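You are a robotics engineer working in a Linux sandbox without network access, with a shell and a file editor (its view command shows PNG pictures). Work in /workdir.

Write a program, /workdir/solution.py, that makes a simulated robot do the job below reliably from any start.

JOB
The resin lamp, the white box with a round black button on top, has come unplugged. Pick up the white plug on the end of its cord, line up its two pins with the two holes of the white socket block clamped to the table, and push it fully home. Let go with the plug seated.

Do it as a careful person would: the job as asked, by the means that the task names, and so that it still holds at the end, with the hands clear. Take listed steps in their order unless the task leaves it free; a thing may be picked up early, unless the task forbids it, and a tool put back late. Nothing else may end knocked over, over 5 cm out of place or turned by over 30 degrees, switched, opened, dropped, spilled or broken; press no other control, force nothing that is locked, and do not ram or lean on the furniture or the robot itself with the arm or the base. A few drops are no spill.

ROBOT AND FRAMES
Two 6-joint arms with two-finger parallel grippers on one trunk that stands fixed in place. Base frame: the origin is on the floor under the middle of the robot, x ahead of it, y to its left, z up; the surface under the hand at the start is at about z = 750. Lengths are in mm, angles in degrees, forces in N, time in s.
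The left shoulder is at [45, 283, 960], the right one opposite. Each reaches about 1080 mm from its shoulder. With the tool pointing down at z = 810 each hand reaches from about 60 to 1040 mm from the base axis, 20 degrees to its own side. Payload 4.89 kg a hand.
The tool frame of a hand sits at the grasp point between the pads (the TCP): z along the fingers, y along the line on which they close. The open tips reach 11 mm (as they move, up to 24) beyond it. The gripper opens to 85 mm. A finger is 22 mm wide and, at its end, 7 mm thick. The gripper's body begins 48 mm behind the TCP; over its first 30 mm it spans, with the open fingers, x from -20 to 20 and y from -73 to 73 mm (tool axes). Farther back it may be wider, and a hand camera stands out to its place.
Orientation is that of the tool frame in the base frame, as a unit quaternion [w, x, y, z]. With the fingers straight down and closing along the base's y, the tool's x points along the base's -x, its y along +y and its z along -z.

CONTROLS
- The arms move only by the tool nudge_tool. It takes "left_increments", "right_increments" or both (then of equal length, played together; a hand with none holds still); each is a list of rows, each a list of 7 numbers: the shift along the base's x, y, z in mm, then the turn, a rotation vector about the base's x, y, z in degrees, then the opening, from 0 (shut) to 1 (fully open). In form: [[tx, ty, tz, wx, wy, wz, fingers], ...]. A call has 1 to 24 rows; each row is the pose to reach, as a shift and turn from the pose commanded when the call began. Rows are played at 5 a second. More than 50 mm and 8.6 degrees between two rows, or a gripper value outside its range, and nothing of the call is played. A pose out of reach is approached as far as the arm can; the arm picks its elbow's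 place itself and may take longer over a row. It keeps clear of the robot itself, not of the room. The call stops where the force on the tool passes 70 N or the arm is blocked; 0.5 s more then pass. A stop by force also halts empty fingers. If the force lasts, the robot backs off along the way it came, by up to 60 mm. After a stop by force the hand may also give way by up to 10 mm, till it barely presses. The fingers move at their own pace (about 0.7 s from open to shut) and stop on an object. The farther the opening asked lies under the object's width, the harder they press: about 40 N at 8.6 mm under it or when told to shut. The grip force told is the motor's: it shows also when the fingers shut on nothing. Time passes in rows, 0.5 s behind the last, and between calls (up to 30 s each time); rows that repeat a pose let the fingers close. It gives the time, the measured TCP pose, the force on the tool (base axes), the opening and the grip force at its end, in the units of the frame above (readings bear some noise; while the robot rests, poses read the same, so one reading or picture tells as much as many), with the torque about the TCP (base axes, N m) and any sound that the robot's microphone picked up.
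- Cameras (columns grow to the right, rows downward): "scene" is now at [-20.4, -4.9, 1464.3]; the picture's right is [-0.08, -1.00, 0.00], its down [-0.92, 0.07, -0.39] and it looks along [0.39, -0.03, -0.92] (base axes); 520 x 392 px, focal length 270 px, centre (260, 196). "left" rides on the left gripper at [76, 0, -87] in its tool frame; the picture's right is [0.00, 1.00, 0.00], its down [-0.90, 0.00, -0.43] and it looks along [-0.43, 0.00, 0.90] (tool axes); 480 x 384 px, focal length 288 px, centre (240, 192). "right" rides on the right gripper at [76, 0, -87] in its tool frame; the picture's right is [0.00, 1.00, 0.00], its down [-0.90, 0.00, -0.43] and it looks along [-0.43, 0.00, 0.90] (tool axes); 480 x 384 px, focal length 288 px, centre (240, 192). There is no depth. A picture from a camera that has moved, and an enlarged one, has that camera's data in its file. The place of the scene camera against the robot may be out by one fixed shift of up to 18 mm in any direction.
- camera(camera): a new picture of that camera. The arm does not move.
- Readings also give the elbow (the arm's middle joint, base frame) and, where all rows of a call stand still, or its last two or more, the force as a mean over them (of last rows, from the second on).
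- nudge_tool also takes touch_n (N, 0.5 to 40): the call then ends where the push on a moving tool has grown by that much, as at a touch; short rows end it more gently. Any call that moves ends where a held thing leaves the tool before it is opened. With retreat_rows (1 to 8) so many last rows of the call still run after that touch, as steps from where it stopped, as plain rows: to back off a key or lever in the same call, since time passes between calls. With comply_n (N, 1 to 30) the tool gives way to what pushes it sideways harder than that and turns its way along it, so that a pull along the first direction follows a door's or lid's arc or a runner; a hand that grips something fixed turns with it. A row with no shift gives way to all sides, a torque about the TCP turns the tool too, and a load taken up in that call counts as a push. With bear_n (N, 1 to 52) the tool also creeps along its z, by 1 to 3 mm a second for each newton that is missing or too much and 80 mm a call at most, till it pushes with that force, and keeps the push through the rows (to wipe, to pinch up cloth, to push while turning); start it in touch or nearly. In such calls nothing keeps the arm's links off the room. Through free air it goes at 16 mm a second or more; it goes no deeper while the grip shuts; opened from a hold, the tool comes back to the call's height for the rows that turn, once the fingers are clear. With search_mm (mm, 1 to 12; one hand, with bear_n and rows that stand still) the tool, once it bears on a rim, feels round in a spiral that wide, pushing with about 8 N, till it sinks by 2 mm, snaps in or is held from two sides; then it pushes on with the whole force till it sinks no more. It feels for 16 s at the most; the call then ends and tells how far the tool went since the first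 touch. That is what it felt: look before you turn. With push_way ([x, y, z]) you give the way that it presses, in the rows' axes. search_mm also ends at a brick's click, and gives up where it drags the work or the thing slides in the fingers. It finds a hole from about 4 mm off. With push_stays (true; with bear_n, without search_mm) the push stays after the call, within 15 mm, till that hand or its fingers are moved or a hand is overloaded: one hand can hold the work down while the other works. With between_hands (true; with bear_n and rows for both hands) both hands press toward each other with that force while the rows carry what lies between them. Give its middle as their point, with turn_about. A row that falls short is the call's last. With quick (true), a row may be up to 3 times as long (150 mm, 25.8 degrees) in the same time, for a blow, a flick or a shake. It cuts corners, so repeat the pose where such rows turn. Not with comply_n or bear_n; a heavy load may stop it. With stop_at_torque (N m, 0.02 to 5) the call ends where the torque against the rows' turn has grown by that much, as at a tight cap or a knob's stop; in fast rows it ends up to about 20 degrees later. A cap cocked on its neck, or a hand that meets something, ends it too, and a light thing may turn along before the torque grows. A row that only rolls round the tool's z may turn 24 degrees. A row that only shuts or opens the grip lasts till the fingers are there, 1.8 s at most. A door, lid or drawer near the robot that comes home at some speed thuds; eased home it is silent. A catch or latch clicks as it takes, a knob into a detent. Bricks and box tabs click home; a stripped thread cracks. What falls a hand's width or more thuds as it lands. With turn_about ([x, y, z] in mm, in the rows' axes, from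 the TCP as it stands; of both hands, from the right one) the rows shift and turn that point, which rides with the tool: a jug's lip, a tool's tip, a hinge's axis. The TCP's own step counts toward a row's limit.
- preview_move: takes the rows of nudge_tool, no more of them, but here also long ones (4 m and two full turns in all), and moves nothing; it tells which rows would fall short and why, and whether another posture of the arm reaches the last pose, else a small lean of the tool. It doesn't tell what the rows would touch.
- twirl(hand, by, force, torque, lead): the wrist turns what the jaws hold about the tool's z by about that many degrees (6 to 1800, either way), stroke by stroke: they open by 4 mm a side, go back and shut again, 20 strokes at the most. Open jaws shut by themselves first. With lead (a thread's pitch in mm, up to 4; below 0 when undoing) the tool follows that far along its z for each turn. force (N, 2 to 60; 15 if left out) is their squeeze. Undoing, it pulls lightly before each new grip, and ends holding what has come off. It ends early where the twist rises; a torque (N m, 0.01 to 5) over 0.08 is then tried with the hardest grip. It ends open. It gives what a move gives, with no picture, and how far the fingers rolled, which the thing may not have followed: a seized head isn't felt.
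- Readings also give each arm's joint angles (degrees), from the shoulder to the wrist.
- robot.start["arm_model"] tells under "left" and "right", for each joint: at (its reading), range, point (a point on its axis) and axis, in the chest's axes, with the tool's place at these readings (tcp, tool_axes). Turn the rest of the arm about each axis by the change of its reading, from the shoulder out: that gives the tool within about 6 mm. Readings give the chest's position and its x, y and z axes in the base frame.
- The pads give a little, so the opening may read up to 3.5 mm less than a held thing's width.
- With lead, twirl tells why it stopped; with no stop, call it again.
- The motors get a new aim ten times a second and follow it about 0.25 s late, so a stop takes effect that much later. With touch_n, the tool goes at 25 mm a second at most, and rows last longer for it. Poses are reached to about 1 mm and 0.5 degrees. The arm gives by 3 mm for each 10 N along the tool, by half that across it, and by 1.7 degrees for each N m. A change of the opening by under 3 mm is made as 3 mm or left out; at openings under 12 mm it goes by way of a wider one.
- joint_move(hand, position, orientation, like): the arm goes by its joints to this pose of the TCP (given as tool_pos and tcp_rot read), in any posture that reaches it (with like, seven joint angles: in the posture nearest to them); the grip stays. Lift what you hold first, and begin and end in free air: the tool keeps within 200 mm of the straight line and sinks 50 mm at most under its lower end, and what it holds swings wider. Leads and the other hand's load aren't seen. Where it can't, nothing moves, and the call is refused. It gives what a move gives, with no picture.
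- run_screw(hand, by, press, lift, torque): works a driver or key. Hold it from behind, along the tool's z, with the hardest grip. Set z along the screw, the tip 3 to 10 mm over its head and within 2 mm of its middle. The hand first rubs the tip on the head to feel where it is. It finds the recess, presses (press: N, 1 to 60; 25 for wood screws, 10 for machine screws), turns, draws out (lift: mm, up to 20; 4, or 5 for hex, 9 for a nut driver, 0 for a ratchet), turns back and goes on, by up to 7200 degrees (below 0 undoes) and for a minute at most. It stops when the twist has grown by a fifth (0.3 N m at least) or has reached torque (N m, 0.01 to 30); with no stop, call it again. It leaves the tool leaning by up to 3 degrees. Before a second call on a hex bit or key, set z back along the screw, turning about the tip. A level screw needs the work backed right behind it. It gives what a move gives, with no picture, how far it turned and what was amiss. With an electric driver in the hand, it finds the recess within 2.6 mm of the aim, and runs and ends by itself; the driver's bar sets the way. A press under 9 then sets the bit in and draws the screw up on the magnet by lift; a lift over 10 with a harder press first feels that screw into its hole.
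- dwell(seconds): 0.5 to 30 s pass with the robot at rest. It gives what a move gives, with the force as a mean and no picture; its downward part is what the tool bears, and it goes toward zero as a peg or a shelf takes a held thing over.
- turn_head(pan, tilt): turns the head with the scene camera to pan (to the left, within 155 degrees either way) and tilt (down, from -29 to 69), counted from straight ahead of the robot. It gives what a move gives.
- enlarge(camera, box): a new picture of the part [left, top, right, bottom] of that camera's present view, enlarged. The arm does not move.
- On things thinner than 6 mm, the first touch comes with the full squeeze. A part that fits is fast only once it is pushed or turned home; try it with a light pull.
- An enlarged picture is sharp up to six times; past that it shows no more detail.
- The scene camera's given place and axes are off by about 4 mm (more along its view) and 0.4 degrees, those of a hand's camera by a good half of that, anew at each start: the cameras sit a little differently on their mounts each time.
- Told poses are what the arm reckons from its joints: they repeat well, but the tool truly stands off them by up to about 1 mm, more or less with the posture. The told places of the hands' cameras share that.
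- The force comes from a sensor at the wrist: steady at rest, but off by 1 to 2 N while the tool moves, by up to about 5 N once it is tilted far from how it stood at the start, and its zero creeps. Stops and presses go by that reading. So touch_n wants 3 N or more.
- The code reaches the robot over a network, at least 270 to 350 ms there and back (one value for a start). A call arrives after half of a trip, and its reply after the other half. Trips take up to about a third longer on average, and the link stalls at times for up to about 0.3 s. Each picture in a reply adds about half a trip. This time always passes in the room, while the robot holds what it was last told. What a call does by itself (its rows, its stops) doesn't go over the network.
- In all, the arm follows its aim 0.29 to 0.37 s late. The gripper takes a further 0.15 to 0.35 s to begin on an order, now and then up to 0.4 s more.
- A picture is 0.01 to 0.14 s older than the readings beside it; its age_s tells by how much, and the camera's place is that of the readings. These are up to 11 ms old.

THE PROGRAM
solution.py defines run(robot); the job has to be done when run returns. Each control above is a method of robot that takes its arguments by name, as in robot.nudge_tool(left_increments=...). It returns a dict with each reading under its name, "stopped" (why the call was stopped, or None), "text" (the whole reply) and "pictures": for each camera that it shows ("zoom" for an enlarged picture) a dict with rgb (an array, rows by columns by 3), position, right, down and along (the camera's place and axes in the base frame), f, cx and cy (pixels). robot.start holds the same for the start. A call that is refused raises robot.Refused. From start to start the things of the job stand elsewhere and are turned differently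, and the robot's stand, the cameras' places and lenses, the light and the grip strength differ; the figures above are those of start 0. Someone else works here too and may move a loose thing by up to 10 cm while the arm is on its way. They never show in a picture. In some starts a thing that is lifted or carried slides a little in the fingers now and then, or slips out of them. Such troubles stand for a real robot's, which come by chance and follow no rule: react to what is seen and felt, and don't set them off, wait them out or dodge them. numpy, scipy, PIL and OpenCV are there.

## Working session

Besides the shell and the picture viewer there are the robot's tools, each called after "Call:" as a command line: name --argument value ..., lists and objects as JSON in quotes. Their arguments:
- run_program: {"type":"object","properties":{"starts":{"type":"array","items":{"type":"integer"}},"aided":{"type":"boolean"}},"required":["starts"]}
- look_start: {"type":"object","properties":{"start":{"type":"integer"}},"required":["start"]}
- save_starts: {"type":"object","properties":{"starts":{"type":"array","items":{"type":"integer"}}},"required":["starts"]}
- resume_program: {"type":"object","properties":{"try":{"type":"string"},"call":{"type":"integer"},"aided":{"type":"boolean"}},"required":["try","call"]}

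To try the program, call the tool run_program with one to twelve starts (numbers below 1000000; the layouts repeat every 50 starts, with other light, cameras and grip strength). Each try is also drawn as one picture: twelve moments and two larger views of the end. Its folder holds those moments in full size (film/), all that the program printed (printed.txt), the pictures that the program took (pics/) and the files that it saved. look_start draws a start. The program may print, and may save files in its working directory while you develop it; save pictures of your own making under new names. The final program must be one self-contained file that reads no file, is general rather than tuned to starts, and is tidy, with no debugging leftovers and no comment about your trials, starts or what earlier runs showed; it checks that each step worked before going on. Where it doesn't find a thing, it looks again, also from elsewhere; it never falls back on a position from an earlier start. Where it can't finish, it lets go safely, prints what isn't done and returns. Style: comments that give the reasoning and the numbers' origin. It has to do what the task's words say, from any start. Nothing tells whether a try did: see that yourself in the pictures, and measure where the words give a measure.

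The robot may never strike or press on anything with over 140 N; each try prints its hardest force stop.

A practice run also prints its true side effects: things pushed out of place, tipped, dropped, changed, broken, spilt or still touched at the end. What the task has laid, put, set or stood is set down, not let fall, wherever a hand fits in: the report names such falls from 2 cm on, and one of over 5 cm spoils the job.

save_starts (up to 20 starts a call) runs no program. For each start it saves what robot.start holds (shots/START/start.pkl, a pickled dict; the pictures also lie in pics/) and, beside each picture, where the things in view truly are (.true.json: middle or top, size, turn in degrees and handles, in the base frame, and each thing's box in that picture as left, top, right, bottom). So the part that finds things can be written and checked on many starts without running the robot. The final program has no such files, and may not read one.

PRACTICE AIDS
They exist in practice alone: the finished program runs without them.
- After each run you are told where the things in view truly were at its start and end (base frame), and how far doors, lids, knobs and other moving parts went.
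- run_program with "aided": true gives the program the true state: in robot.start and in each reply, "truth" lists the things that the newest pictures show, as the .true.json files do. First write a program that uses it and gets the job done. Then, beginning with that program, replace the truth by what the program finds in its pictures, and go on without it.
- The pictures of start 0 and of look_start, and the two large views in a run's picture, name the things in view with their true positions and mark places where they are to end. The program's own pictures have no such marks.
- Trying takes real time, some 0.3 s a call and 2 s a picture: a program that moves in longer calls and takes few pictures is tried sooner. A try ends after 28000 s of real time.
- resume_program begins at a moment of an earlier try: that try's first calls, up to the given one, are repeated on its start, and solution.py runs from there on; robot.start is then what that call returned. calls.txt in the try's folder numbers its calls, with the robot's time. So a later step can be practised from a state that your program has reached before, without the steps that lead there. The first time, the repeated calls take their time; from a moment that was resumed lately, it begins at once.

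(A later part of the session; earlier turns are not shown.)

Call:
run_program --starts '[0]' --aided true

```text
start 0: the program ran to its end; ended at 14 s after 11 calls; force stops 0; side effects: none; picture: runs/004_start0/film.png
truly, at the start (base frame, mm): resin lamp plug middle [513.0, -11.0, 771.0], turned -123.0 degrees; socket middle [355.0, 10.0, 782.0], turned 90.0 degrees; clay roller crank middle [684.0, 143.0, 874.0], turned to 0.0 degrees (shut 0.0, open 360.0); resin lamp button middle [490.0, -190.0, 843.0], slid to -0.0 (shut 0.0, open 2.0); back roller middle [656.0, 95.0, 855.0], turned to 0.0 degrees (shut 0.0, open 360.0); resin lamp middle [455.0, -240.0, 795.0], turned 90.0 degrees; resin pot lid middle [578.0, -359.0, 779.0], turned 90.0 degrees; resin lamp drawer middle [492.0, -240.0, 774.0], slid to 0.0 (shut 0.0, open 100.0); resin pot middle [578.0, -359.0, 765.0], turned 90.0 degrees; rinsing cup middle [725.0, -322.0, 788.0], turned 90.0 degrees; green paint pot lid middle [601.0, -419.0, 779.0], turned 90.0 degrees; green paint pot middle [601.0, -419.0, 765.0], turned 90.0 degrees; sponge middle [665.0, -85.0, 766.0]; yellow clay ball middle [684.0, -400.0, 763.0]; banding wheel plate middle [435.0, -465.0, 800.0], turned to -0.0 degrees (shut 0.0, open 360.0); blue paint pot lid middle [572.0, -488.0, 779.0], turned 90.0 degrees
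truly, at the end (base frame, mm): resin lamp plug middle [513.0, -11.0, 771.0], turned -123.0 degrees; socket middle [355.0, 10.0, 782.0], turned 90.0 degrees; resin lamp cord middle [413.0, -53.0, 763.0]; resin lamp button middle [490.0, -190.0, 843.0], slid to -0.0 (shut 0.0, open 2.0); back roller middle [656.0, 95.0, 855.0], turned to 0.0 degrees (shut 0.0, open 360.0); sponge middle [665.0, -85.0, 766.0]; resin lamp middle [455.0, -240.0, 795.0], turned 90.0 degrees; resin lamp drawer middle [492.0, -240.0, 774.0], slid to 0.0 (shut 0.0, open 100.0); clay roller crank middle [684.0, 143.0, 874.0], turned to 0.0 degrees (shut 0.0, open 360.0); resin pot lid middle [578.0, -359.0, 779.0], turned 90.0 degrees; resin pot middle [578.0, -359.0, 765.0], turned 90.0 degrees; rinsing cup middle [725.0, -322.0, 788.0], turned 90.0 degrees; green paint pot lid middle [601.0, -419.0, 779.0], turned 90.0 degrees; pink polymer clay slab middle [790.0, -80.0, 754.0], turned 96.0 degrees; green paint pot middle [601.0, -419.0, 765.0], turned 90.0 degrees; yellow clay ball middle [684.0, -400.0, 763.0]
truly, parts that move: clay roller crank turns from 0 (shut) to 360 (open) degrees: 0 at the start, 0 to 0 on the way, 0 at the end; resin lamp button slides from 0 (shut) to 2 (open) mm: -0 at the start, -0 to -0 on the way, -0 at the end; back roller turns from 0 (shut) to 360 (open) degrees: 0 at the start, 0 to 0 on the way, 0 at the end; resin lamp drawer slides from 0 (shut) to 100 (open) mm: 0 at the start, 0 to 0 on the way, 0 at the end; banding wheel plate turns from 0 (shut) to 360 (open) degrees: -0 at the start, -0 to -0 on the way, -0 at the end
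[[1.0, 0.0, 0.0], [0.0, 1.0, 0.0], [0.0, 0.0, 1.0]]
head pan, tilt: [-4.3, 67.0]
[]
clock: 7.3
left_tool_pos: [354.9, 10.5, 840.3]
left_tcp_rot: [0.002, 0.0, 1.0, -0.001]
left_ft_force: [0.2, 0.6, -0.1]
left_wrist_torque: [-0.05, 0.04, 0.01]
left_gripper_width: 85.1
left_gripper_force: 0.1
left_joint angles: [38.9, 16.1, 0.0, 120.8, 137.1, 90.1, 38.9]
left_elbow: [146.8, 339.8, 1367.9]
right_tool_pos: [578.8, -250.9, 1075.6]
right_tcp_rot: [0.0, 0.0, 1.0, 0.0]
right_ft_force: [0.1, -0.1, 0.4]
right_wrist_torque: [0.0, 0.03, 0.0]
right_gripper_width: 85.1
right_gripper_force: 0.0
right_joint angles: [3.8, 5.7, 0.0, 93.8, 99.6, 90.0, 3.8]
right_elbow: [102.0, -410.0, 1382.7]
left joints allow a turn about the tool's z of: [210.0, -130.0]
chest position: [-0.1, -0.1, 960.0]
chest axes: [[1.0, 0.0001, 0.0001], [-0.0001, 1.0, 0.0], [-0.0001, 0.0, 1.0]]
head pan, tilt: [-4.3, 67.0]
[]
clock: 9.9
left_tool_pos: [512.5, -10.7, 900.0]
left_tcp_rot: [-0.001, 0.0, 1.0, 0.0]
left_ft_force: [-0.5, 0.5, -0.4]
left_wrist_torque: [-0.08, -0.09, 0.0]
left_gripper_width: 85.1
left_gripper_force: 0.2
left_joint angles: [31.2, 24.5, 0.0, 97.0, 121.4, 90.0, 31.2]
left_elbow: [207.0, 323.1, 1346.8]
right_tool_pos: [579.0, -251.0, 1075.6]
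right_tcp_rot: [0.0, 0.0, 1.0, 0.0]
right_ft_force: [-0.1, -0.2, 0.1]
right_wrist_torque: [0.02, -0.01, 0.01]
right_gripper_width: 85.1
right_gripper_force: 0.0
right_joint angles: [3.9, 5.7, 0.0, 93.9, 99.6, 90.0, 3.8]
right_elbow: [102.0, -410.0, 1382.7]
left joints allow a turn about the tool's z of: [200.0, -140.0]
chest position: [0.1, -0.1, 960.0]
chest axes: [[1.0, 0.0, -0.0001], [0.0, 1.0, 0.0], [0.0001, 0.0, 1.0]]
head pan, tilt: [-4.3, 67.0]
[]
clock: 12.4
left_tool_pos: [472.8, -10.5, 859.5]
left_tcp_rot: [0.341, 0.001, 0.94, -0.001]
left_ft_force: [0.0, 0.7, -0.2]
left_wrist_torque: [-0.09, -0.01, -0.06]
left_gripper_width: 85.1
left_gripper_force: 0.0
left_joint angles: [43.6, 28.5, 0.0, 121.7, 181.5, 116.1, 36.0]
left_elbow: [202.0, 274.9, 1333.9]
right_tool_pos: [578.9, -250.9, 1075.6]
right_tcp_rot: [0.0, 0.0, 1.0, 0.0]
right_ft_force: [-0.2, -0.2, 0.2]
right_wrist_torque: [0.03, -0.03, 0.0]
right_gripper_width: 85.1
right_gripper_force: 0.1
right_joint angles: [3.8, 5.7, 0.0, 93.9, 99.6, 90.0, 3.8]
right_elbow: [102.0, -410.0, 1382.7]
left joints allow a turn about the tool's z of: [210.0, -140.0]
chest position: [-0.0, -0.1, 960.0]
chest axes: [[1.0, 0.0, 0.0], [0.0, 1.0, 0.0], [0.0, 0.0, 1.0]]
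head pan, tilt: [-4.3, 67.0]
[]
```

```bash
cd /workdir; ls -R runs/004_start0 | head -60; cat runs/004_start0/calls.txt; head -c 3000 runs/004_start0/printed.txt; for f in runs/004_start0/pics/*.json; do echo $f; head -c 400 $f; echo; done
```

```text
runs/004_start0:
calls.txt
film
film.png
log.pkl
pics
printed.txt
solution.py

runs/004_start0/film:
00_0s.png
01_0s.png
02_5s.png
03_5s.png
04_5s.png
05_5s.png
06_12s.png
07_12s.png
08_12s.png
09_12s.png
10_14s.png
11_14s.png

runs/004_start0/pics:
000_left.json
000_left.png
000_right.json
000_right.png
000_scene.json
000_scene.png
002_left.json
002_left.png
003_zoom.json
003_zoom.png
005_zoom.json
005_zoom.png
008_zoom.json
008_zoom.png
012_zoom.json
012_zoom.png
013_zoom.json
013_zoom.png
1 2.3 s nudge_tool
2 2.6 s camera
3 3.2 s enlarge
4 4.8 s nudge_tool
5 5.3 s enlarge
6 7.3 s nudge_tool
7 7.8 s enlarge
8 9.9 s nudge_tool
9 12.4 s nudge_tool
10 12.8 s enlarge
11 13.4 s enlarge
[{'name': 'resin lamp plug', 'centre': [513.0, -11.0, 771.0], 'size': [36.0, 40.0, 43.0], 'yaw': -123.0, 'tilt': 1, 'foot_top_z': [750.0, 793.0]}, {'name': 'socket', 'centre': [355.0, 10.0, 782.0], 'size': [84.0, 84.0, 22.0], 'yaw': 90.0, 'tilt': 0, 'foot_top_z': [771.0, 793.0]}, {'name': 'clay roller crank', 'centre': [684.0, 143.0, 874.0], 'handles': [[684.0, 265.0, 930.0]], 'moves': 'turns', 'axis': [0.0, -1.0, 0.0], 'pivot': [684.0, 95.0, 855.0], 'now': 0.0, 'shut_open': [0.0, 360.0]}, {'name': 'resin lamp button', 'centre': [490.0, -190.0, 843.0], 'handles': [[490.0, -190.0, 844.0]], 'moves': 'slides', 'axis': [0.0, 0.0, -1.0], 'now': -0.0, 'shut_open': [0.0, 2.0]}, {'name': 'back roller', 'centre': [656.0, 95.0, 855.0], 'moves': 'turns', 'axis': [0.0, 1.0, 0.0], 'pivot': [656.0, 95.0, 855.0], 'now': 0.0, 'shut_open': [0.0, 360.0]}, {'name':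 'resin lamp', 'centre': [455.0, -240.0, 795.0], 'size': [170.0, 140.0, 91.0], 'yaw': 90.0, 'tilt': 0, 'foot_top_z': [750.0, 841.0]}, {'name': 'resin pot lid', 'centre': [578.0, -359.0, 779.0], 'size': [42.0, 42.0, 5.0], 'yaw': 90.0, 'tilt': 0, 'foot_top_z': [777.0, 782.0]}, {'name': 'resin lamp drawer', 'centre': [492.0, -240.0, 774.0], 'handles': [[555.0, -240.0, 790.0]], 'moves': 'slides', 'axis': [1.0, 0.0, 0.0], 'now': 0.0, 'shut_open': [0.0, 100.0]}, {'name': 'resin pot', 'centre': [578.0, -359.0, 765.0], 'size': [38.0, 36.0, 31.0], 'yaw': 90.0, 'tilt': 0, 'foot_top_z': [750.0, 781.0]}, {'name': 'rinsing cup', 'centre': [725.0, -322.0, 788.0], 'size': [72.0, 70.0, 75.0], 'yaw': 90.0, 'tilt': 0, 'foot_top_z': [750.0, 825.0]}, {'name': 'green paint pot lid', 'centre': [601.0, -419.0, 779.0], 'size': [42.0, 42.0, 5.0], 'yaw': 90.0, 'tilt': 0, 'foot_top_z': [777.0, 782.0]}, {'name': 'green paint pot', 'centre': [601.0, -419.0, 765.0], 'size': [38.0, 36.0, 31.0], 'yaw': 90.0, 'tilt': 0, 'foot_top_z': [750.0, 781.0]}, {'name': 'sponge', 'centre': [665.0, -85.0, 766.0], 'corners': [[616.0, -107.0, 753.0], [704.0, -122.0, 753.0], [714.0, -63.0, 767.0], [626.0, -48.0, 779.0]], 'top_z': 782.0}, {'name': 'yellow clay ball', 'centre': [684.0, -400.0, 763.0], 'corners': [[671.0, -396.0, 764.0], [681.0, -416.0, 763.0], [698.0, -404.0, 763.0], [689.0, -384.0, 763.0]], 'top_z': 775.0}, {'name': 'banding wheel plate', 'centre': [435.0, -465.0, 800.0], 'handles': [[510.0, -465.0, 802.0]], 'moves': 'turns', 'axis': [0.0, 0.0, 1.0], 'pivot': [435.0, -465.0, 750.0], 'now': -0.0, 'shut_open': [0.0, 360.0]}, {'name': 'blue paint pot lid', 'centre': [572.0, -488.0, 779.0], 'size': [42.0, 42.0, 5.0], 'yaw': 90.0, 'tilt': 0, 'foot_top_z': [777.0, 782.0]}]
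clock: 2.3
left_tool_pos: [512.8, -11.2, 900.2]
left_tcp_rot: [0.0, 0.0, 1.0, 0.001]
left_ft_force: [-0.2, 0.5, 0.1]
left_wrist_torque: [-0.09, -0.03, 0.01]
left_gripper_width: 85.1
left_gripper_force: 0.0
left_joint angles: [31.3, 24.5, 0.0, 96.9, 121.4, 90.1, 31.3]
left_elbow: [207.1, 322.0, 1347.0]
right_tool_pos: [578.9, -251.2, 1075.5]
right_tcp_rot: [0.0, 0.0, 1.0, 0.runs/004_start0/pics/000_left.json
{"position": [477.1, 232.0, 1159.5], "right": [0.0007, 1.0, -0.002], "down": [0.9027, 0.0002, 0.4301], "along": [0.4301, -0.0021, -0.9027], "f": 287.6, "cx": 240.0, "cy": 192.0, "age_s": 0.049}
runs/004_start0/pics/000_right.json
{"position": [501.9, -250.1, 1162.0], "right": [0.0007, 1.0, -0.0018], "down": [0.9033, 0.0002, 0.429], "along": [0.429, -0.002, -0.9033], "f": 287.6, "cx": 240.0, "cy": 192.0, "age_s": 0.031}
runs/004_start0/pics/000_scene.json
{"position": [-20.4, -4.9, 1464.3], "right": [-0.0752, -0.9972, 0.0], "down": [-0.9178, 0.0692, -0.391], "along": [0.3899, -0.0294, -0.9204], "f": 269.9, "cx": 260.0, "cy": 196.0, "age_s": 0.047}
runs/004_start0/pics/002_left.json
{"position": [437.1, -10.5, 985.2], "right": [0.0011, 1.0, -0.0026], "down": [0.9029, 0.0001, 0.43], "along": [0.43, -0.0027, -0.9029], "f": 287.6, "cx": 240.0, "cy": 192.0, "age_s": 0.047}
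runs/004_start0/pics/003_zoom.json
{"position": [437.0, -10.5, 985.3], "right": [0.0008, 1.0, -0.0029], "down": [0.9028, 0.0006, 0.4301], "along": [0.4301, -0.0029, -0.9028], "f": 862.8, "cx": 240.0, "cy": 192.0, "age_s": 0.049}
runs/004_start0/pics/005_zoom.json
{"position": [436.9, -10.4, 925.4], "right": [0.0008, 1.0, -0.0026], "down": [0.903, 0.0005, 0.4297], "along": [0.4297, -0.0027, -0.903], "f": 862.8, "cx": 240.0, "cy": 192.0, "age_s": 0.046}
runs/004_start0/pics/008_zoom.json
{"position": [279.0, 10.9, 925.5], "right": [0.0011, 1.0, -0.0028], "down": [0.9028, 0.0003, 0.43], "along": [0.43, -0.003, -0.9028], "f": 862.8, "cx": 240.0, "cy": 192.0, "age_s": 0.051}
runs/004_start0/pics/012_zoom.json
{"position": [358.9, -9.7, 876.2], "right": [0.0039, 1.0, -0.0034], "down": [0.4158, 0.0014, 0.9095], "along": [0.9095, -0.0049, -0.4158], "f": 862.8, "cx": 240.0, "cy": 192.0, "age_s": 0.031}
runs/004_start0/pics/013_zoom.json
{"position": [-20.4, -4.9, 1464.3], "right": [-0.0752, -0.9972, 0.0], "down": [-0.9178, 0.0692, -0.391], "along": [0.3899, -0.0294, -0.9204], "f": 1058.0, "cx": 299.2, "cy": 376.3, "age_s": 0.031}
```

View /workdir/runs/004_start0/film.png

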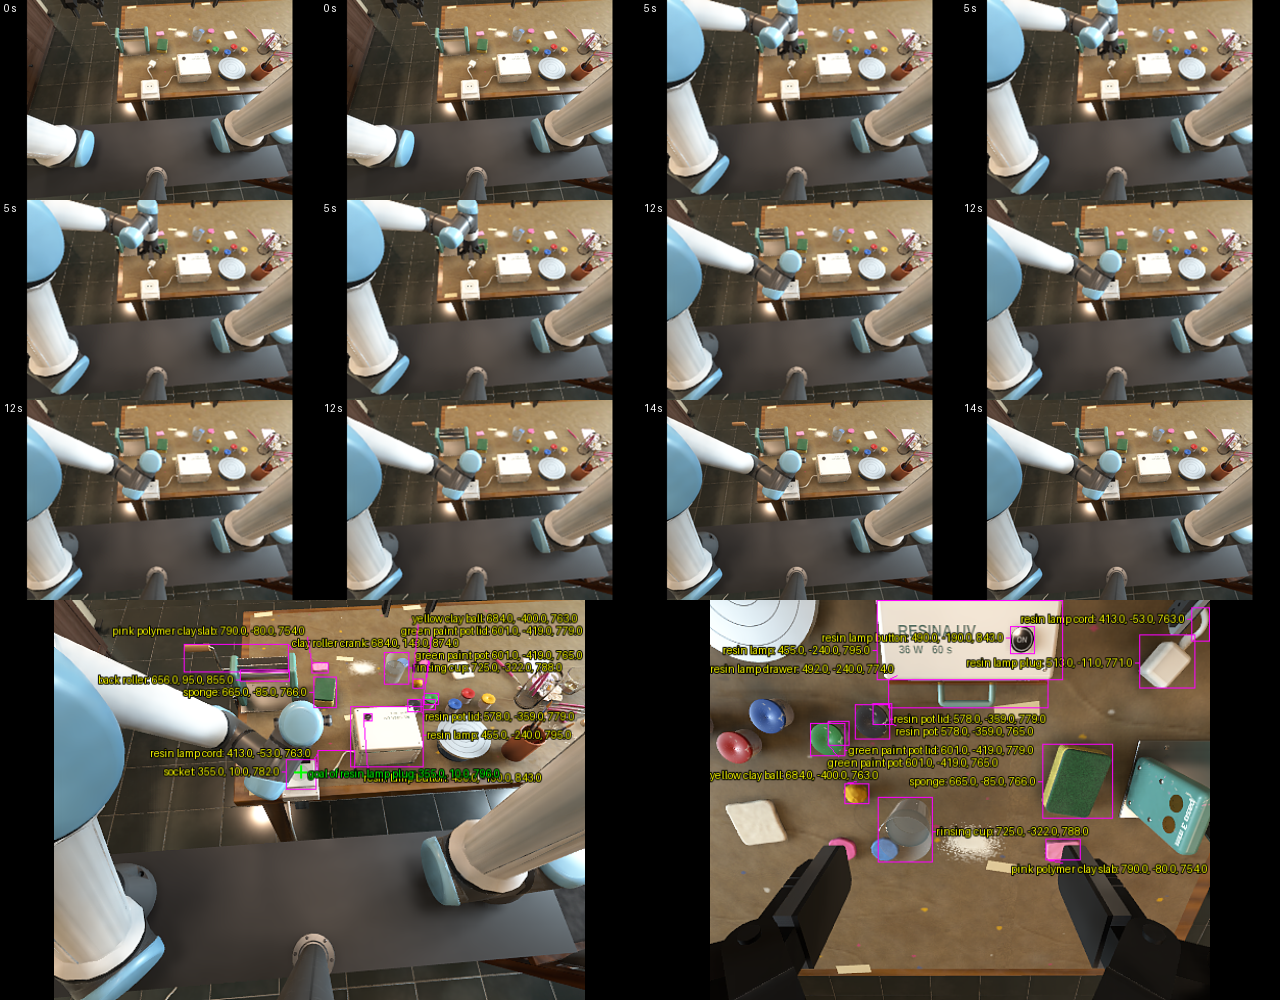

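```bash
cd /workdir; cat > mt.py <<'E'
import sys,cv2,numpy as np
def montage(files,out,cols=3,size=(480,384)):
    ims=[]
    for f in files:
        im=cv2.imread(f); im=cv2.resize(im,size,interpolation=cv2.INTER_AREA)
        cv2.putText(im,'/'.join(f.split('/')[-3::2]),(4,14),0,0.45,(0,255,255),1)
        ims.append(im)
    while len(ims)%cols: ims.append(np.zeros_like(ims[0]))
    cv2.imwrite(out,np.vstack([np.hstack(ims[i:i+cols]) for i in range(0,len(ims),cols)]))
if __name__=='__main__':
    montage(sys.argv[3:],sys.argv[1],int(sys.argv[2]))
E
python3 mt.py pics/a.png 3 runs/004_start0/pics/0{02,03,05,08,12,13}*.png
```

```text
(no output)
```

View /workdir/pics/a.png

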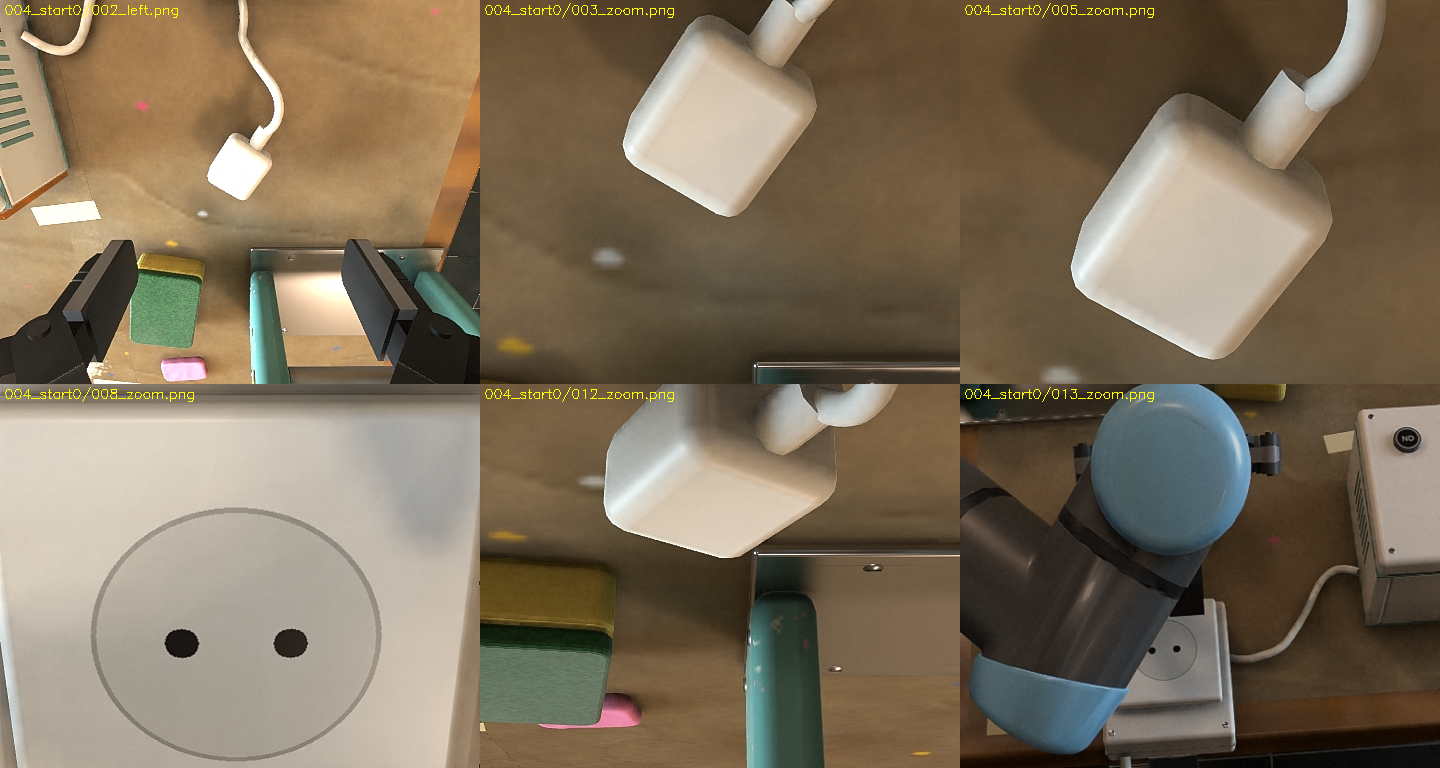

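```bash
cd /workdir; cat > devlib.py <<'E'
import numpy as np, pickle
from scipy.spatial.transform import Rotation as Rot
def q2R(q): return Rot.from_quat([q[1],q[2],q[3],q[0]]).as_matrix()
DOWN=np.array([[-1,0,0],[0,1,0],[0,0,-1.]])
def Rz(a): return Rot.from_euler('z',a,degrees=True).as_matrix()
def Rx(a): return Rot.from_euler('x',a,degrees=True).as_matrix()
def Ry(a): return Rot.from_euler('y',a,degrees=True).as_matrix()
class Dev:
    def __init__(s,robot):
        s.r=robot; st=robot.start; s.log=[]
        s.cur={h:[np.array(st[h+'_tool_pos']),q2R(st[h+'_tcp_rot']),min(1,st[h+'_gripper_width']/85)] for h in('left','right')}
        s.last=st
    def T(s,name):
        for r in [s.last]+s.log[::-1]+[s.r.start]:
            for t in r.get('truth',[]):
                if t['name']==name: return t
    def rep(s,r,h):
        print(r['clock'],r[h+'_tool_pos'],r[h+'_tcp_rot'],r[h+'_ft_force'],r[h+'_wrist_torque'],r[h+'_gripper_width'],r[h+'_gripper_force'],r['stopped'],[l for l in r['text'].split('\n') if not l.startswith(('left','right','chest','head','clock'))])
    def go(s,h,p=None,R=None,g=None,step=45,hold=0,**kw):
        p0,R0,g0=s.cur[h]
        p=p0 if p is None else np.array(p,float); R=R0 if R is None else R; g=g0 if g is None else g
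        d=p-p0; w=Rot.from_matrix(R@R0.T).as_rotvec(degrees=True)
        n=int(max(np.linalg.norm(d)/step,np.linalg.norm(w)/8))+1
        rows=[[*(d*i/n),*(w*i/n),g] for i in range(1,n+1)]
        rows+=rows[-1:]*hold
        r=s.r.nudge_tool(**{h+'_increments':[[float(v) for v in x] for x in rows]},**kw)
        s.cur[h]=[p,R,g]
        if r['stopped'] or kw: s.cur[h]=[np.array(r[h+'_tool_pos']),q2R(r[h+'_tcp_rot']),g]
        s.rep(r,h); s.last=r
        return r
    def cam(s,c):
        r=s.r.camera(camera=c); s.log.append(r); s.last=r; s.pic={c:r['pictures'][c]}; return r['pictures'][c]
    def zoom(s,c,P,half):
        r=s.last
        if c=='scene': pic=s.cam(c)
        else:
            R=q2R(r[c+'_tcp_rot']); p=np.array(r[c+'_tool_pos'])
            pic=dict(position=p+R@[76,0,-87],right=R@[0,1,0],down=R@[-.903,0,-.43],along=R@[-.43,0,.903],f=288,cx=240,cy=192)
        d=np.array(P)-pic['position']; z=d@pic['along']
        u=pic['cx']+pic['f']*(d@pic['right'])/z; v=pic['cy']+pic['f']*(d@pic['down'])/z
        hw=max(40,pic['f']*half/z); hh=hw*.8
        u=np.clip(u,hw,2*pic['cx']-hw); v=np.clip(v,hh,2*pic['cy']-hh)
        r=s.r.enlarge(camera=c,box=[int(u-hw),int(v-hh),int(u+hw),int(v+hh)]); s.log.append(r); s.last=r
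        return r['pictures']['zoom']
    def save(s): pickle.dump(s.log,open('log.pkl','wb'))
def look_pose(P,dirn,dist,right):
    """tool pose whose camera looks along dirn at P"""
    a=np.array(dirn,float);a/=np.linalg.norm(a); r=np.array(right,float); r-=a*(r@a); r/=np.linalg.norm(r); d=np.cross(a,r)
    C=np.array([[0,1,0],[-.903,0,-.43],[-.43,0,.903]]).T
    R=np.stack([r,d,a],1)@np.linalg.inv(C); R=Rot.from_matrix(R).as_matrix()
    return np.array(P)-a*dist-R@[76,0,-87],R
E
cat > e1.py <<'E'
def run(robot):
    d=Dev(robot)
    t=d.T('resin lamp plug'); P=np.array(t['centre']); S=np.array(d.T('socket')['centre'])
    R=Rz(t['yaw']+90)@DOWN
    d.go('left',[P[0],P[1],880],R,0.65)
    d.go('left',[P[0],P[1],797],step=20)
    d.cam('left')
    d.go('left',g=0)
    d.cam('left')
    d.go('left',[P[0],P[1],860],step=20)
    d.cam('left'); print(d.T('resin lamp plug'))
    H=np.array([S[0]+60,S[1],930])
    d.go('left',H,DOWN)
    d.cam('left'); d.zoom('left',H-[0,0,15],45); print(d.T('resin lamp plug'))
    p,R=look_pose(H-[0,0,25],[0,1,-0.15],220,[-1,0,0])
    print(p,R)
    d.go('right',[p[0],p[1]-60,1050],Rz(90)@DOWN)
    d.go('right',p,R)
    d.cam('right'); d.zoom('right',H-[0,0,25],45)
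    for a in (45,90):
        d.go('left',H,Rz(-a)@DOWN)
        d.cam('right'); d.zoom('right',H-[0,0,25],45); print(d.T('resin lamp plug'))
    d.go('left',H,DOWN)
    d.go('left',[S[0],S[1],845],DOWN)
    d.cam('left');d.zoom('left',S+[0,0,35],55); print(d.T('resin lamp plug'))
    p,R=look_pose(S+[0,0,25],[0,1,-0.5],220,[-1,0,0])
    d.go('right',p,R)
    d.cam('right'); d.zoom('right',S+[0,0,25],45)
    d.go('left',[S[0],S[1],815],DOWN,step=3,touch_n=8)
    d.zoom('right',S+[0,0,25],45); print(d.T('resin lamp plug'))
    d.go('left',hold=2,bear_n=30,search_mm=4)
    d.zoom('right',S+[0,0,25],45); print(d.T('resin lamp plug'))
    d.go('left',g=0.6)
    d.go('left',[S[0],S[1],880])
    d.zoom('right',S+[0,0,25],45); print(d.T('resin lamp plug'))
    d.save()
E
cat devlib.py e1.py > solution.py
```

```text
(no output)
```

Call:
run_program --starts '[0]' --aided true

```text
start 0: the program crashed; ended at 13 s after 9 calls; force stops 0; side effects: uv lamp plug is still touched; picture: runs/005_start0/film.png
truly, at the start (base frame, mm): resin lamp plug middle [513.0, -11.0, 771.0], turned -123.0 degrees; socket middle [355.0, 10.0, 782.0], turned 90.0 degrees; clay roller crank middle [684.0, 143.0, 874.0], turned to 0.0 degrees (shut 0.0, open 360.0); resin lamp button middle [490.0, -190.0, 843.0], slid to -0.0 (shut 0.0, open 2.0); back roller middle [656.0, 95.0, 855.0], turned to 0.0 degrees (shut 0.0, open 360.0); resin lamp middle [455.0, -240.0, 795.0], turned 90.0 degrees; resin pot lid middle [578.0, -359.0, 779.0], turned 90.0 degrees; resin lamp drawer middle [492.0, -240.0, 774.0], slid to 0.0 (shut 0.0, open 100.0); resin pot middle [578.0, -359.0, 765.0], turned 90.0 degrees; rinsing cup middle [725.0, -322.0, 788.0], turned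 90.0 degrees; green paint pot lid middle [601.0, -419.0, 779.0], turned 90.0 degrees; green paint pot middle [601.0, -419.0, 765.0], turned 90.0 degrees; sponge middle [665.0, -85.0, 766.0]; yellow clay ball middle [684.0, -400.0, 763.0]; banding wheel plate middle [435.0, -465.0, 800.0], turned to -0.0 degrees (shut 0.0, open 360.0); blue paint pot lid middle [572.0, -488.0, 779.0], turned 90.0 degrees
truly, at the end (base frame, mm): resin lamp plug middle [422.0, 10.0, 894.0], turned -90.0 degrees; socket middle [355.0, 10.0, 782.0], turned 90.0 degrees; resin lamp cord middle [397.0, -54.0, 777.0]; resin lamp button middle [490.0, -190.0, 843.0], slid to -0.0 (shut 0.0, open 2.0); resin lamp middle [455.0, -240.0, 795.0], turned 90.0 degrees; resin lamp drawer middle [492.0, -240.0, 774.0], slid to 0.0 (shut 0.0, open 100.0); sponge middle [665.0, -85.0, 766.0]; resin pot lid middle [578.0, -359.0, 779.0], turned 90.0 degrees; resin pot middle [578.0, -359.0, 765.0], turned 90.0 degrees; rinsing cup middle [725.0, -322.0, 788.0], turned 90.0 degrees; green paint pot lid middle [601.0, -419.0, 779.0], turned 90.0 degrees; green paint pot middle [601.0, -419.0, 765.0], turned 90.0 degrees; yellow clay ball middle [684.0, -400.0, 763.0]; banding wheel plate middle [435.0, -465.0, 800.0], turned to -0.0 degrees (shut 0.0, open 360.0); blue paint pot lid middle [572.0, -488.0, 779.0], turned 90.0 degrees; blue paint pot middle [572.0, -488.0, 765.0], turned 90.0 degrees
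truly, parts that move: clay roller crank turns from 0 (shut) to 360 (open) degrees: 0 at the start, 0 to 0 on the way, 0 at the end; resin lamp button slides from 0 (shut) to 2 (open) mm: -0 at the start, -0 to -0 on the way, -0 at the end; back roller turns from 0 (shut) to 360 (open) degrees: 0 at the start, 0 to 0 on the way, 0 at the end; resin lamp drawer slides from 0 (shut) to 100 (open) mm: 0 at the start, 0 to 0 on the way, 0 at the end; banding wheel plate turns from 0 (shut) to 360 (open) degrees: -0 at the start, -0 to -0 on the way, -0 at the end
2.3 [512.6, -11.3, 879.7] [-0.001, 0.285, 0.959, 0.0] [-0.2, 0.5, 0.2] [-0.09, -0.02, 0.01] 55.1 0.0 None []
4.3 [513.1, -10.5, 797.0] [0.0, 0.284, 0.959, -0.001] [-0.2, 0.6, 0.3] [-0.08, -0.03, 0.02] 55.1 0.1 None []
7.3 [513.2, -10.5, 797.0] [0.001, 0.284, 0.959, -0.001] [-0.1, 0.3, 0.4] [-0.04, -0.03, 0.04] 36.0 39.6 None []
9.8 [506.7, -11.8, 851.8] [-0.002, 0.278, 0.96, -0.006] [-15.0, -3.4, -16.1] [-0.47, -0.13, 0.44] 36.0 39.8 None []
{'name': 'resin lamp plug', 'centre': [508.0, -13.0, 826.0], 'size': [36.0, 40.0, 43.0], 'yaw': -122.0, 'tilt': 22, 'foot_top_z': [798.0, 854.0]}
12.4 [413.2, 9.8, 921.0] [0.002, -0.002, 1.0, -0.003] [0.6, -5.4, -35.1] [-0.43, -0.33, 0.08] 36.3 39.7 None []
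Traceback (most recent call last):
  File "solution.py", line 65, in run
    d.cam('left'); d.zoom('left',H-[0,0,15],45); print(d.T('resin lamp plug'))
                   ~~~~~~^^^^^^^^^^^^^^^^^^^^^^
  File "solution.py", line 37, in zoom
    R=q2R(r[c+'_tcp_rot']); p=np.array(r[c+'_tool_pos'])
          ~^^^^^^^^^^^^^^
KeyError: 'left_tcp_rot'
```

```bash
cd /workdir; ls runs/005_start0/pics runs/005_start0/film; python3 mt.py pics/a.png 3 $(ls runs/005_start0/pics/*_left.png | tail -4) runs/005_start0/film/{07,11}*
```

```text
runs/005_start0/film:
00_0s.png
01_0s.png
02_7s.png
03_7s.png
04_7s.png
05_7s.png
06_12s.png
07_12s.png
08_12s.png
09_12s.png
10_13s.png
11_13s.png

runs/005_start0/pics:
000_left.json
000_left.png
000_right.json
000_right.png
000_scene.json
000_scene.png
003_left.json
003_left.png
006_left.json
006_left.png
008_left.json
008_left.png
011_left.json
011_left.png
```

View /workdir/pics/a.png

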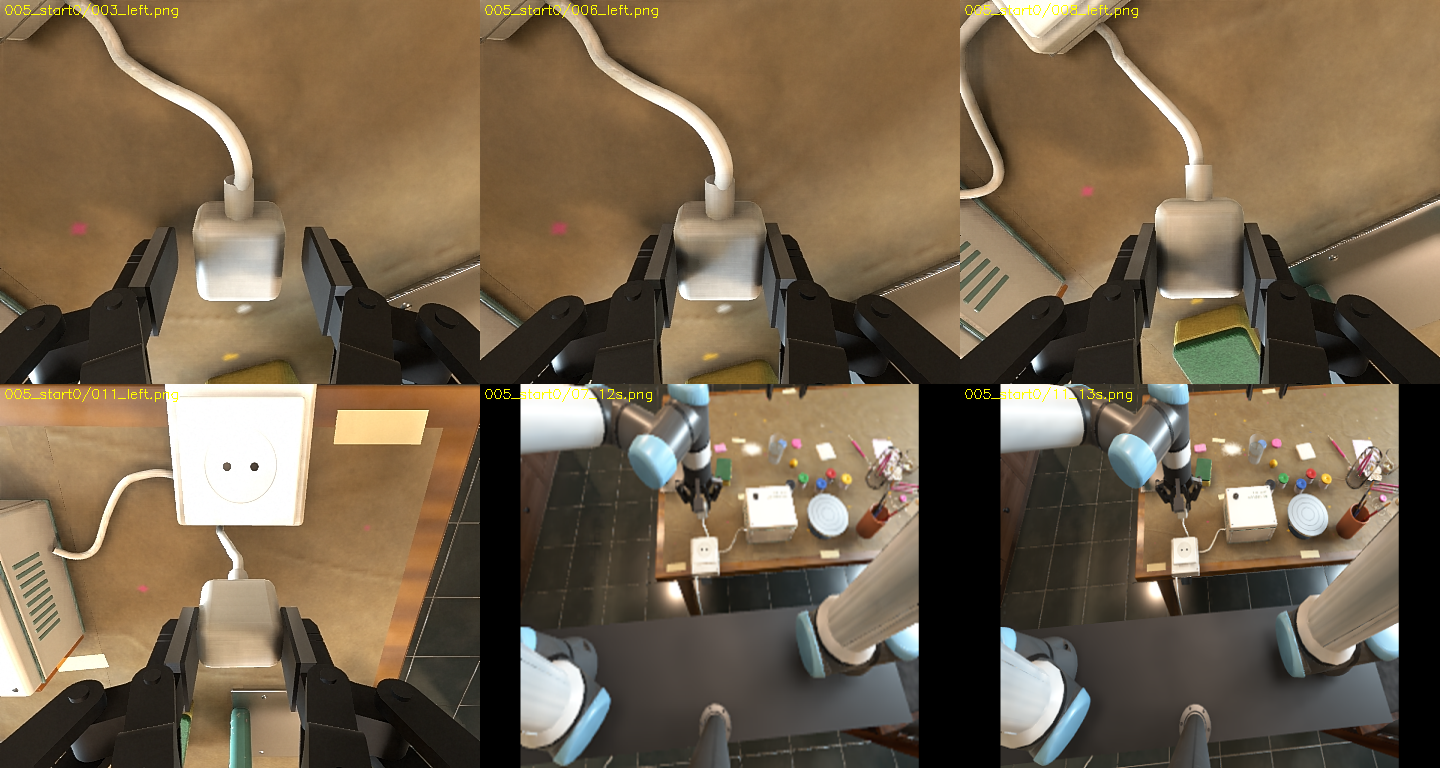

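```bash
cd /workdir; python3 - <<'E'
s=open('devlib.py').read()
s=s.replace("        r=s.last\n        if c=='scene'","        r=s.mv\n        if c=='scene'").replace("s.rep(r,h); s.last=r","s.rep(r,h); s.last=r; s.mv=r").replace("        s.last=st\n","        s.last=st; s.mv=st\n")
s=s.replace("print(r['clock'],r[h+'_tool_pos'],r[h+'_tcp_rot'],","print(r['clock'],h[0],r[h+'_tool_pos'],")
open('devlib.py','w').write(s)
E
cat > e2.py <<'E'
def run(robot):
    d=Dev(robot)
    t=d.T('resin lamp plug'); P=np.array(t['centre']); S=np.array(d.T('socket')['centre'])
    L=S+[60,-30,-20]
    R=Rz(t['yaw']+90)@DOWN
    p,Rr=look_pose(L,[-0.75,0.55,-0.62],290,[0.55,0.75,0])
    print(p,Rr)
    d.go('right',[p[0],p[1],1050],Rz(140)@DOWN)
    d.go('right',p,Rr)
    d.cam('right'); d.zoom('right',L,80); d.zoom('right',P,40)
    d.go('right',p+[60,-60,40],Rr)
    d.go('left',[P[0],P[1],880],R,0.65)
    d.go('left',[P[0],P[1],797],step=20)
    d.go('left',g=0)
    d.go('left',[P[0],P[1],805],step=20)
    d.zoom('right',L,120)
    A=S+[48,-15,0]; r0=np.hypot(*(P-A)[:2])
    for k,(a,r) in enumerate([(-20,0),(-20,5),(-20,10),(-20,15),(-20,20),(-20,25),(-20,30),(-20,35),(-20,40),(-20,45),(-20,50),(-20,60)]):
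        q=A+(r0+r)*np.array([np.cos(np.radians(a)),np.sin(np.radians(a)),0]); q[2]=805
        o=d.go('left',q,Rz(a)@DOWN,step=10,hold=2)
        if k%2==0: d.cam('left')
        if np.linalg.norm(o['left_ft_force'])>35: break
    d.cam('left');d.zoom('right',L,120)
    d.save()
E
cat devlib.py e2.py > solution.py
```

```text
(no output)
```

Call:
run_program --starts '[0]' --aided true

```text
start 0: the program ran to its end; ended at 46 s after 30 calls; force stops 0; side effects: uv lamp plug is still touched; picture: runs/006_start0/film.png
truly, at the start (base frame, mm): resin lamp plug middle [513.0, -11.0, 771.0], turned -123.0 degrees; socket middle [355.0, 10.0, 782.0], turned 90.0 degrees; clay roller crank middle [684.0, 143.0, 874.0], turned to 0.0 degrees (shut 0.0, open 360.0); resin lamp button middle [490.0, -190.0, 843.0], slid to -0.0 (shut 0.0, open 2.0); back roller middle [656.0, 95.0, 855.0], turned to 0.0 degrees (shut 0.0, open 360.0); resin lamp middle [455.0, -240.0, 795.0], turned 90.0 degrees; resin pot lid middle [578.0, -359.0, 779.0], turned 90.0 degrees; resin lamp drawer middle [492.0, -240.0, 774.0], slid to 0.0 (shut 0.0, open 100.0); resin pot middle [578.0, -359.0, 765.0], turned 90.0 degrees; rinsing cup middle [725.0, -322.0, 788.0], turned 90.0 degrees; green paint pot lid middle [601.0, -419.0, 779.0], turned 90.0 degrees; green paint pot middle [601.0, -419.0, 765.0], turned 90.0 degrees; sponge middle [665.0, -85.0, 766.0]; yellow clay ball middle [684.0, -400.0, 763.0]; banding wheel plate middle [435.0, -465.0, 800.0], turned to -0.0 degrees (shut 0.0, open 360.0); blue paint pot lid middle [572.0, -488.0, 779.0], turned 90.0 degrees
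truly, at the end (base frame, mm): resin lamp plug middle [538.0, -56.0, 771.0], turned -110.0 degrees; socket middle [355.0, 10.0, 782.0], turned 90.0 degrees; resin lamp button middle [485.0, -193.0, 843.0], slid to -0.0 (shut 0.0, open 2.0); resin lamp cord middle [414.0, -65.0, 761.0]; sponge middle [665.0, -85.0, 766.0]; resin lamp drawer middle [489.0, -243.0, 774.0], slid to 1.1 (shut 0.0, open 100.0); resin lamp middle [451.0, -244.0, 795.0], turned 91.0 degrees; back roller middle [656.0, 95.0, 855.0], turned to 0.0 degrees (shut 0.0, open 360.0); resin pot lid middle [578.0, -359.0, 779.0], turned 90.0 degrees; rinsing cup middle [725.0, -322.0, 788.0], turned 90.0 degrees; clay roller crank middle [684.0, 143.0, 874.0], turned to 0.0 degrees (shut 0.0, open 360.0); green paint pot lid middle [601.0, -419.0, 779.0], turned 90.0 degrees; yellow clay ball middle [684.0, -400.0, 763.0]; green paint pot middle [601.0, -419.0, 765.0], turned 90.0 degrees; clay disc middle [789.0, -371.0, 754.0], turned 90.0 degrees; clay disc middle [790.0, -441.0, 754.0], turned 90.0 degrees
truly, parts that move: clay roller crank turns from 0 (shut) to 360 (open) degrees: 0 at the start, 0 to 0 on the way, 0 at the end; resin lamp button slides from 0 (shut) to 2 (open) mm: -0 at the start, -0 to -0 on the way, -0 at the end; back roller turns from 0 (shut) to 360 (open) degrees: 0 at the start, 0 to 0 on the way, 0 at the end; resin lamp drawer slides from 0 (shut) to 100 (open) mm: 0 at the start, 0 to 1.1 on the way, 1.1 at the end; banding wheel plate turns from 0 (shut) to 360 (open) degrees: -0 at the start, -0 to -0 on the way, -0 at the end
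[ 548.91700379 -118.20580278  835.19181917] [[-1.15367637e-01  5.91363664e-01 -7.98109846e-01]
 [ 8.46029337e-02  8.06404996e-01  5.85280553e-01]
 [ 9.89713419e-01  2.77555756e-16 -1.43064140e-01]]
4.5 r [549.0, -117.9, 1050.1] [0.0, -0.6, 0.1] [0.09, -0.01, 0.0] 85.1 0.0 None []
10.2 r [549.7, -119.1, 838.7] [0.8, -7.7, 15.3] [-0.62, 0.0, -0.62] 86.1 2.9 None []
13.5 r [608.4, -178.4, 874.9] [-3.1, -4.8, 2.9] [-0.17, -0.31, -0.8] 85.1 0.0 None []
16.0 l [512.7, -10.8, 880.0] [-0.2, 1.1, -0.3] [-0.18, -0.03, 0.0] 55.1 0.0 None []
18.1 l [512.9, -11.3, 797.1] [0.3, 0.8, 0.2] [-0.11, 0.04, 0.01] 55.1 0.0 None []
19.9 l [512.8, -11.3, 797.2] [0.2, 0.9, 0.4] [-0.14, 0.05, 0.02] 36.0 39.4 None []
21.3 l [512.4, -11.5, 803.7] [-2.2, 0.2, -2.7] [-0.13, -0.11, 0.06] 36.0 39.8 None []
24.2 l [507.5, -42.7, 805.3] [2.4, 1.4, 0.8] [-0.06, -0.04, -0.09] 36.0 39.4 None []
26.4 l [511.1, -44.0, 804.6] [1.3, 1.5, 1.2] [-0.09, -0.08, -0.08] 36.0 40.2 None []
28.1 l [515.6, -45.4, 804.3] [-0.7, 2.4, -0.8] [-0.18, -0.06, -0.07] 36.0 39.9 None []
30.3 l [519.8, -47.1, 803.4] [-4.0, 3.2, -2.4] [-0.22, -0.17, -0.05] 36.0 40.0 None []
32.0 l [523.1, -48.3, 802.4] [-7.2, 3.9, -4.2] [-0.23, -0.18, -0.02] 36.0 39.6 None []
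34.3 l [526.0, -50.3, 800.8] [-11.7, 4.7, -5.7] [-0.16, -0.14, 0.01] 36.0 40.1 None []
36.1 l [528.7, -50.9, 800.1] [-17.3, 6.1, -7.6] [-0.16, -0.13, 0.04] 36.0 39.8 None []
38.4 l [531.3, -52.6, 798.4] [-22.2, 7.3, -8.3] [-0.12, -0.12, 0.06] 36.0 39.9 None []
40.0 l [534.1, -54.0, 798.1] [-26.4, 8.6, -8.5] [-0.08, 0.01, 0.07] 36.0 39.8 None []
42.3 l [536.7, -55.2, 798.1] [-31.7, 10.3, -7.9] [-0.03, 0.19, 0.09] 36.0 39.8 None []
44.0 l [539.7, -56.4, 798.3] [-36.9, 11.8, -6.3] [0.08, 0.43, 0.1] 36.0 39.4 None []
```

```bash
cd /workdir; ls runs/006_start0/pics/*.png | xargs -n1 basename | tr '\n' ' '; python3 mt.py pics/a.png 4 $(ls runs/006_start0/pics/*.png | tail -n +4)
```

```text
000_left.png 000_right.png 000_scene.png 004_right.png 005_zoom.png 006_zoom.png 014_zoom.png 016_left.png 020_left.png 024_left.png 027_left.png 031_left.png 035_left.png 036_left.png 037_zoom.png 
```

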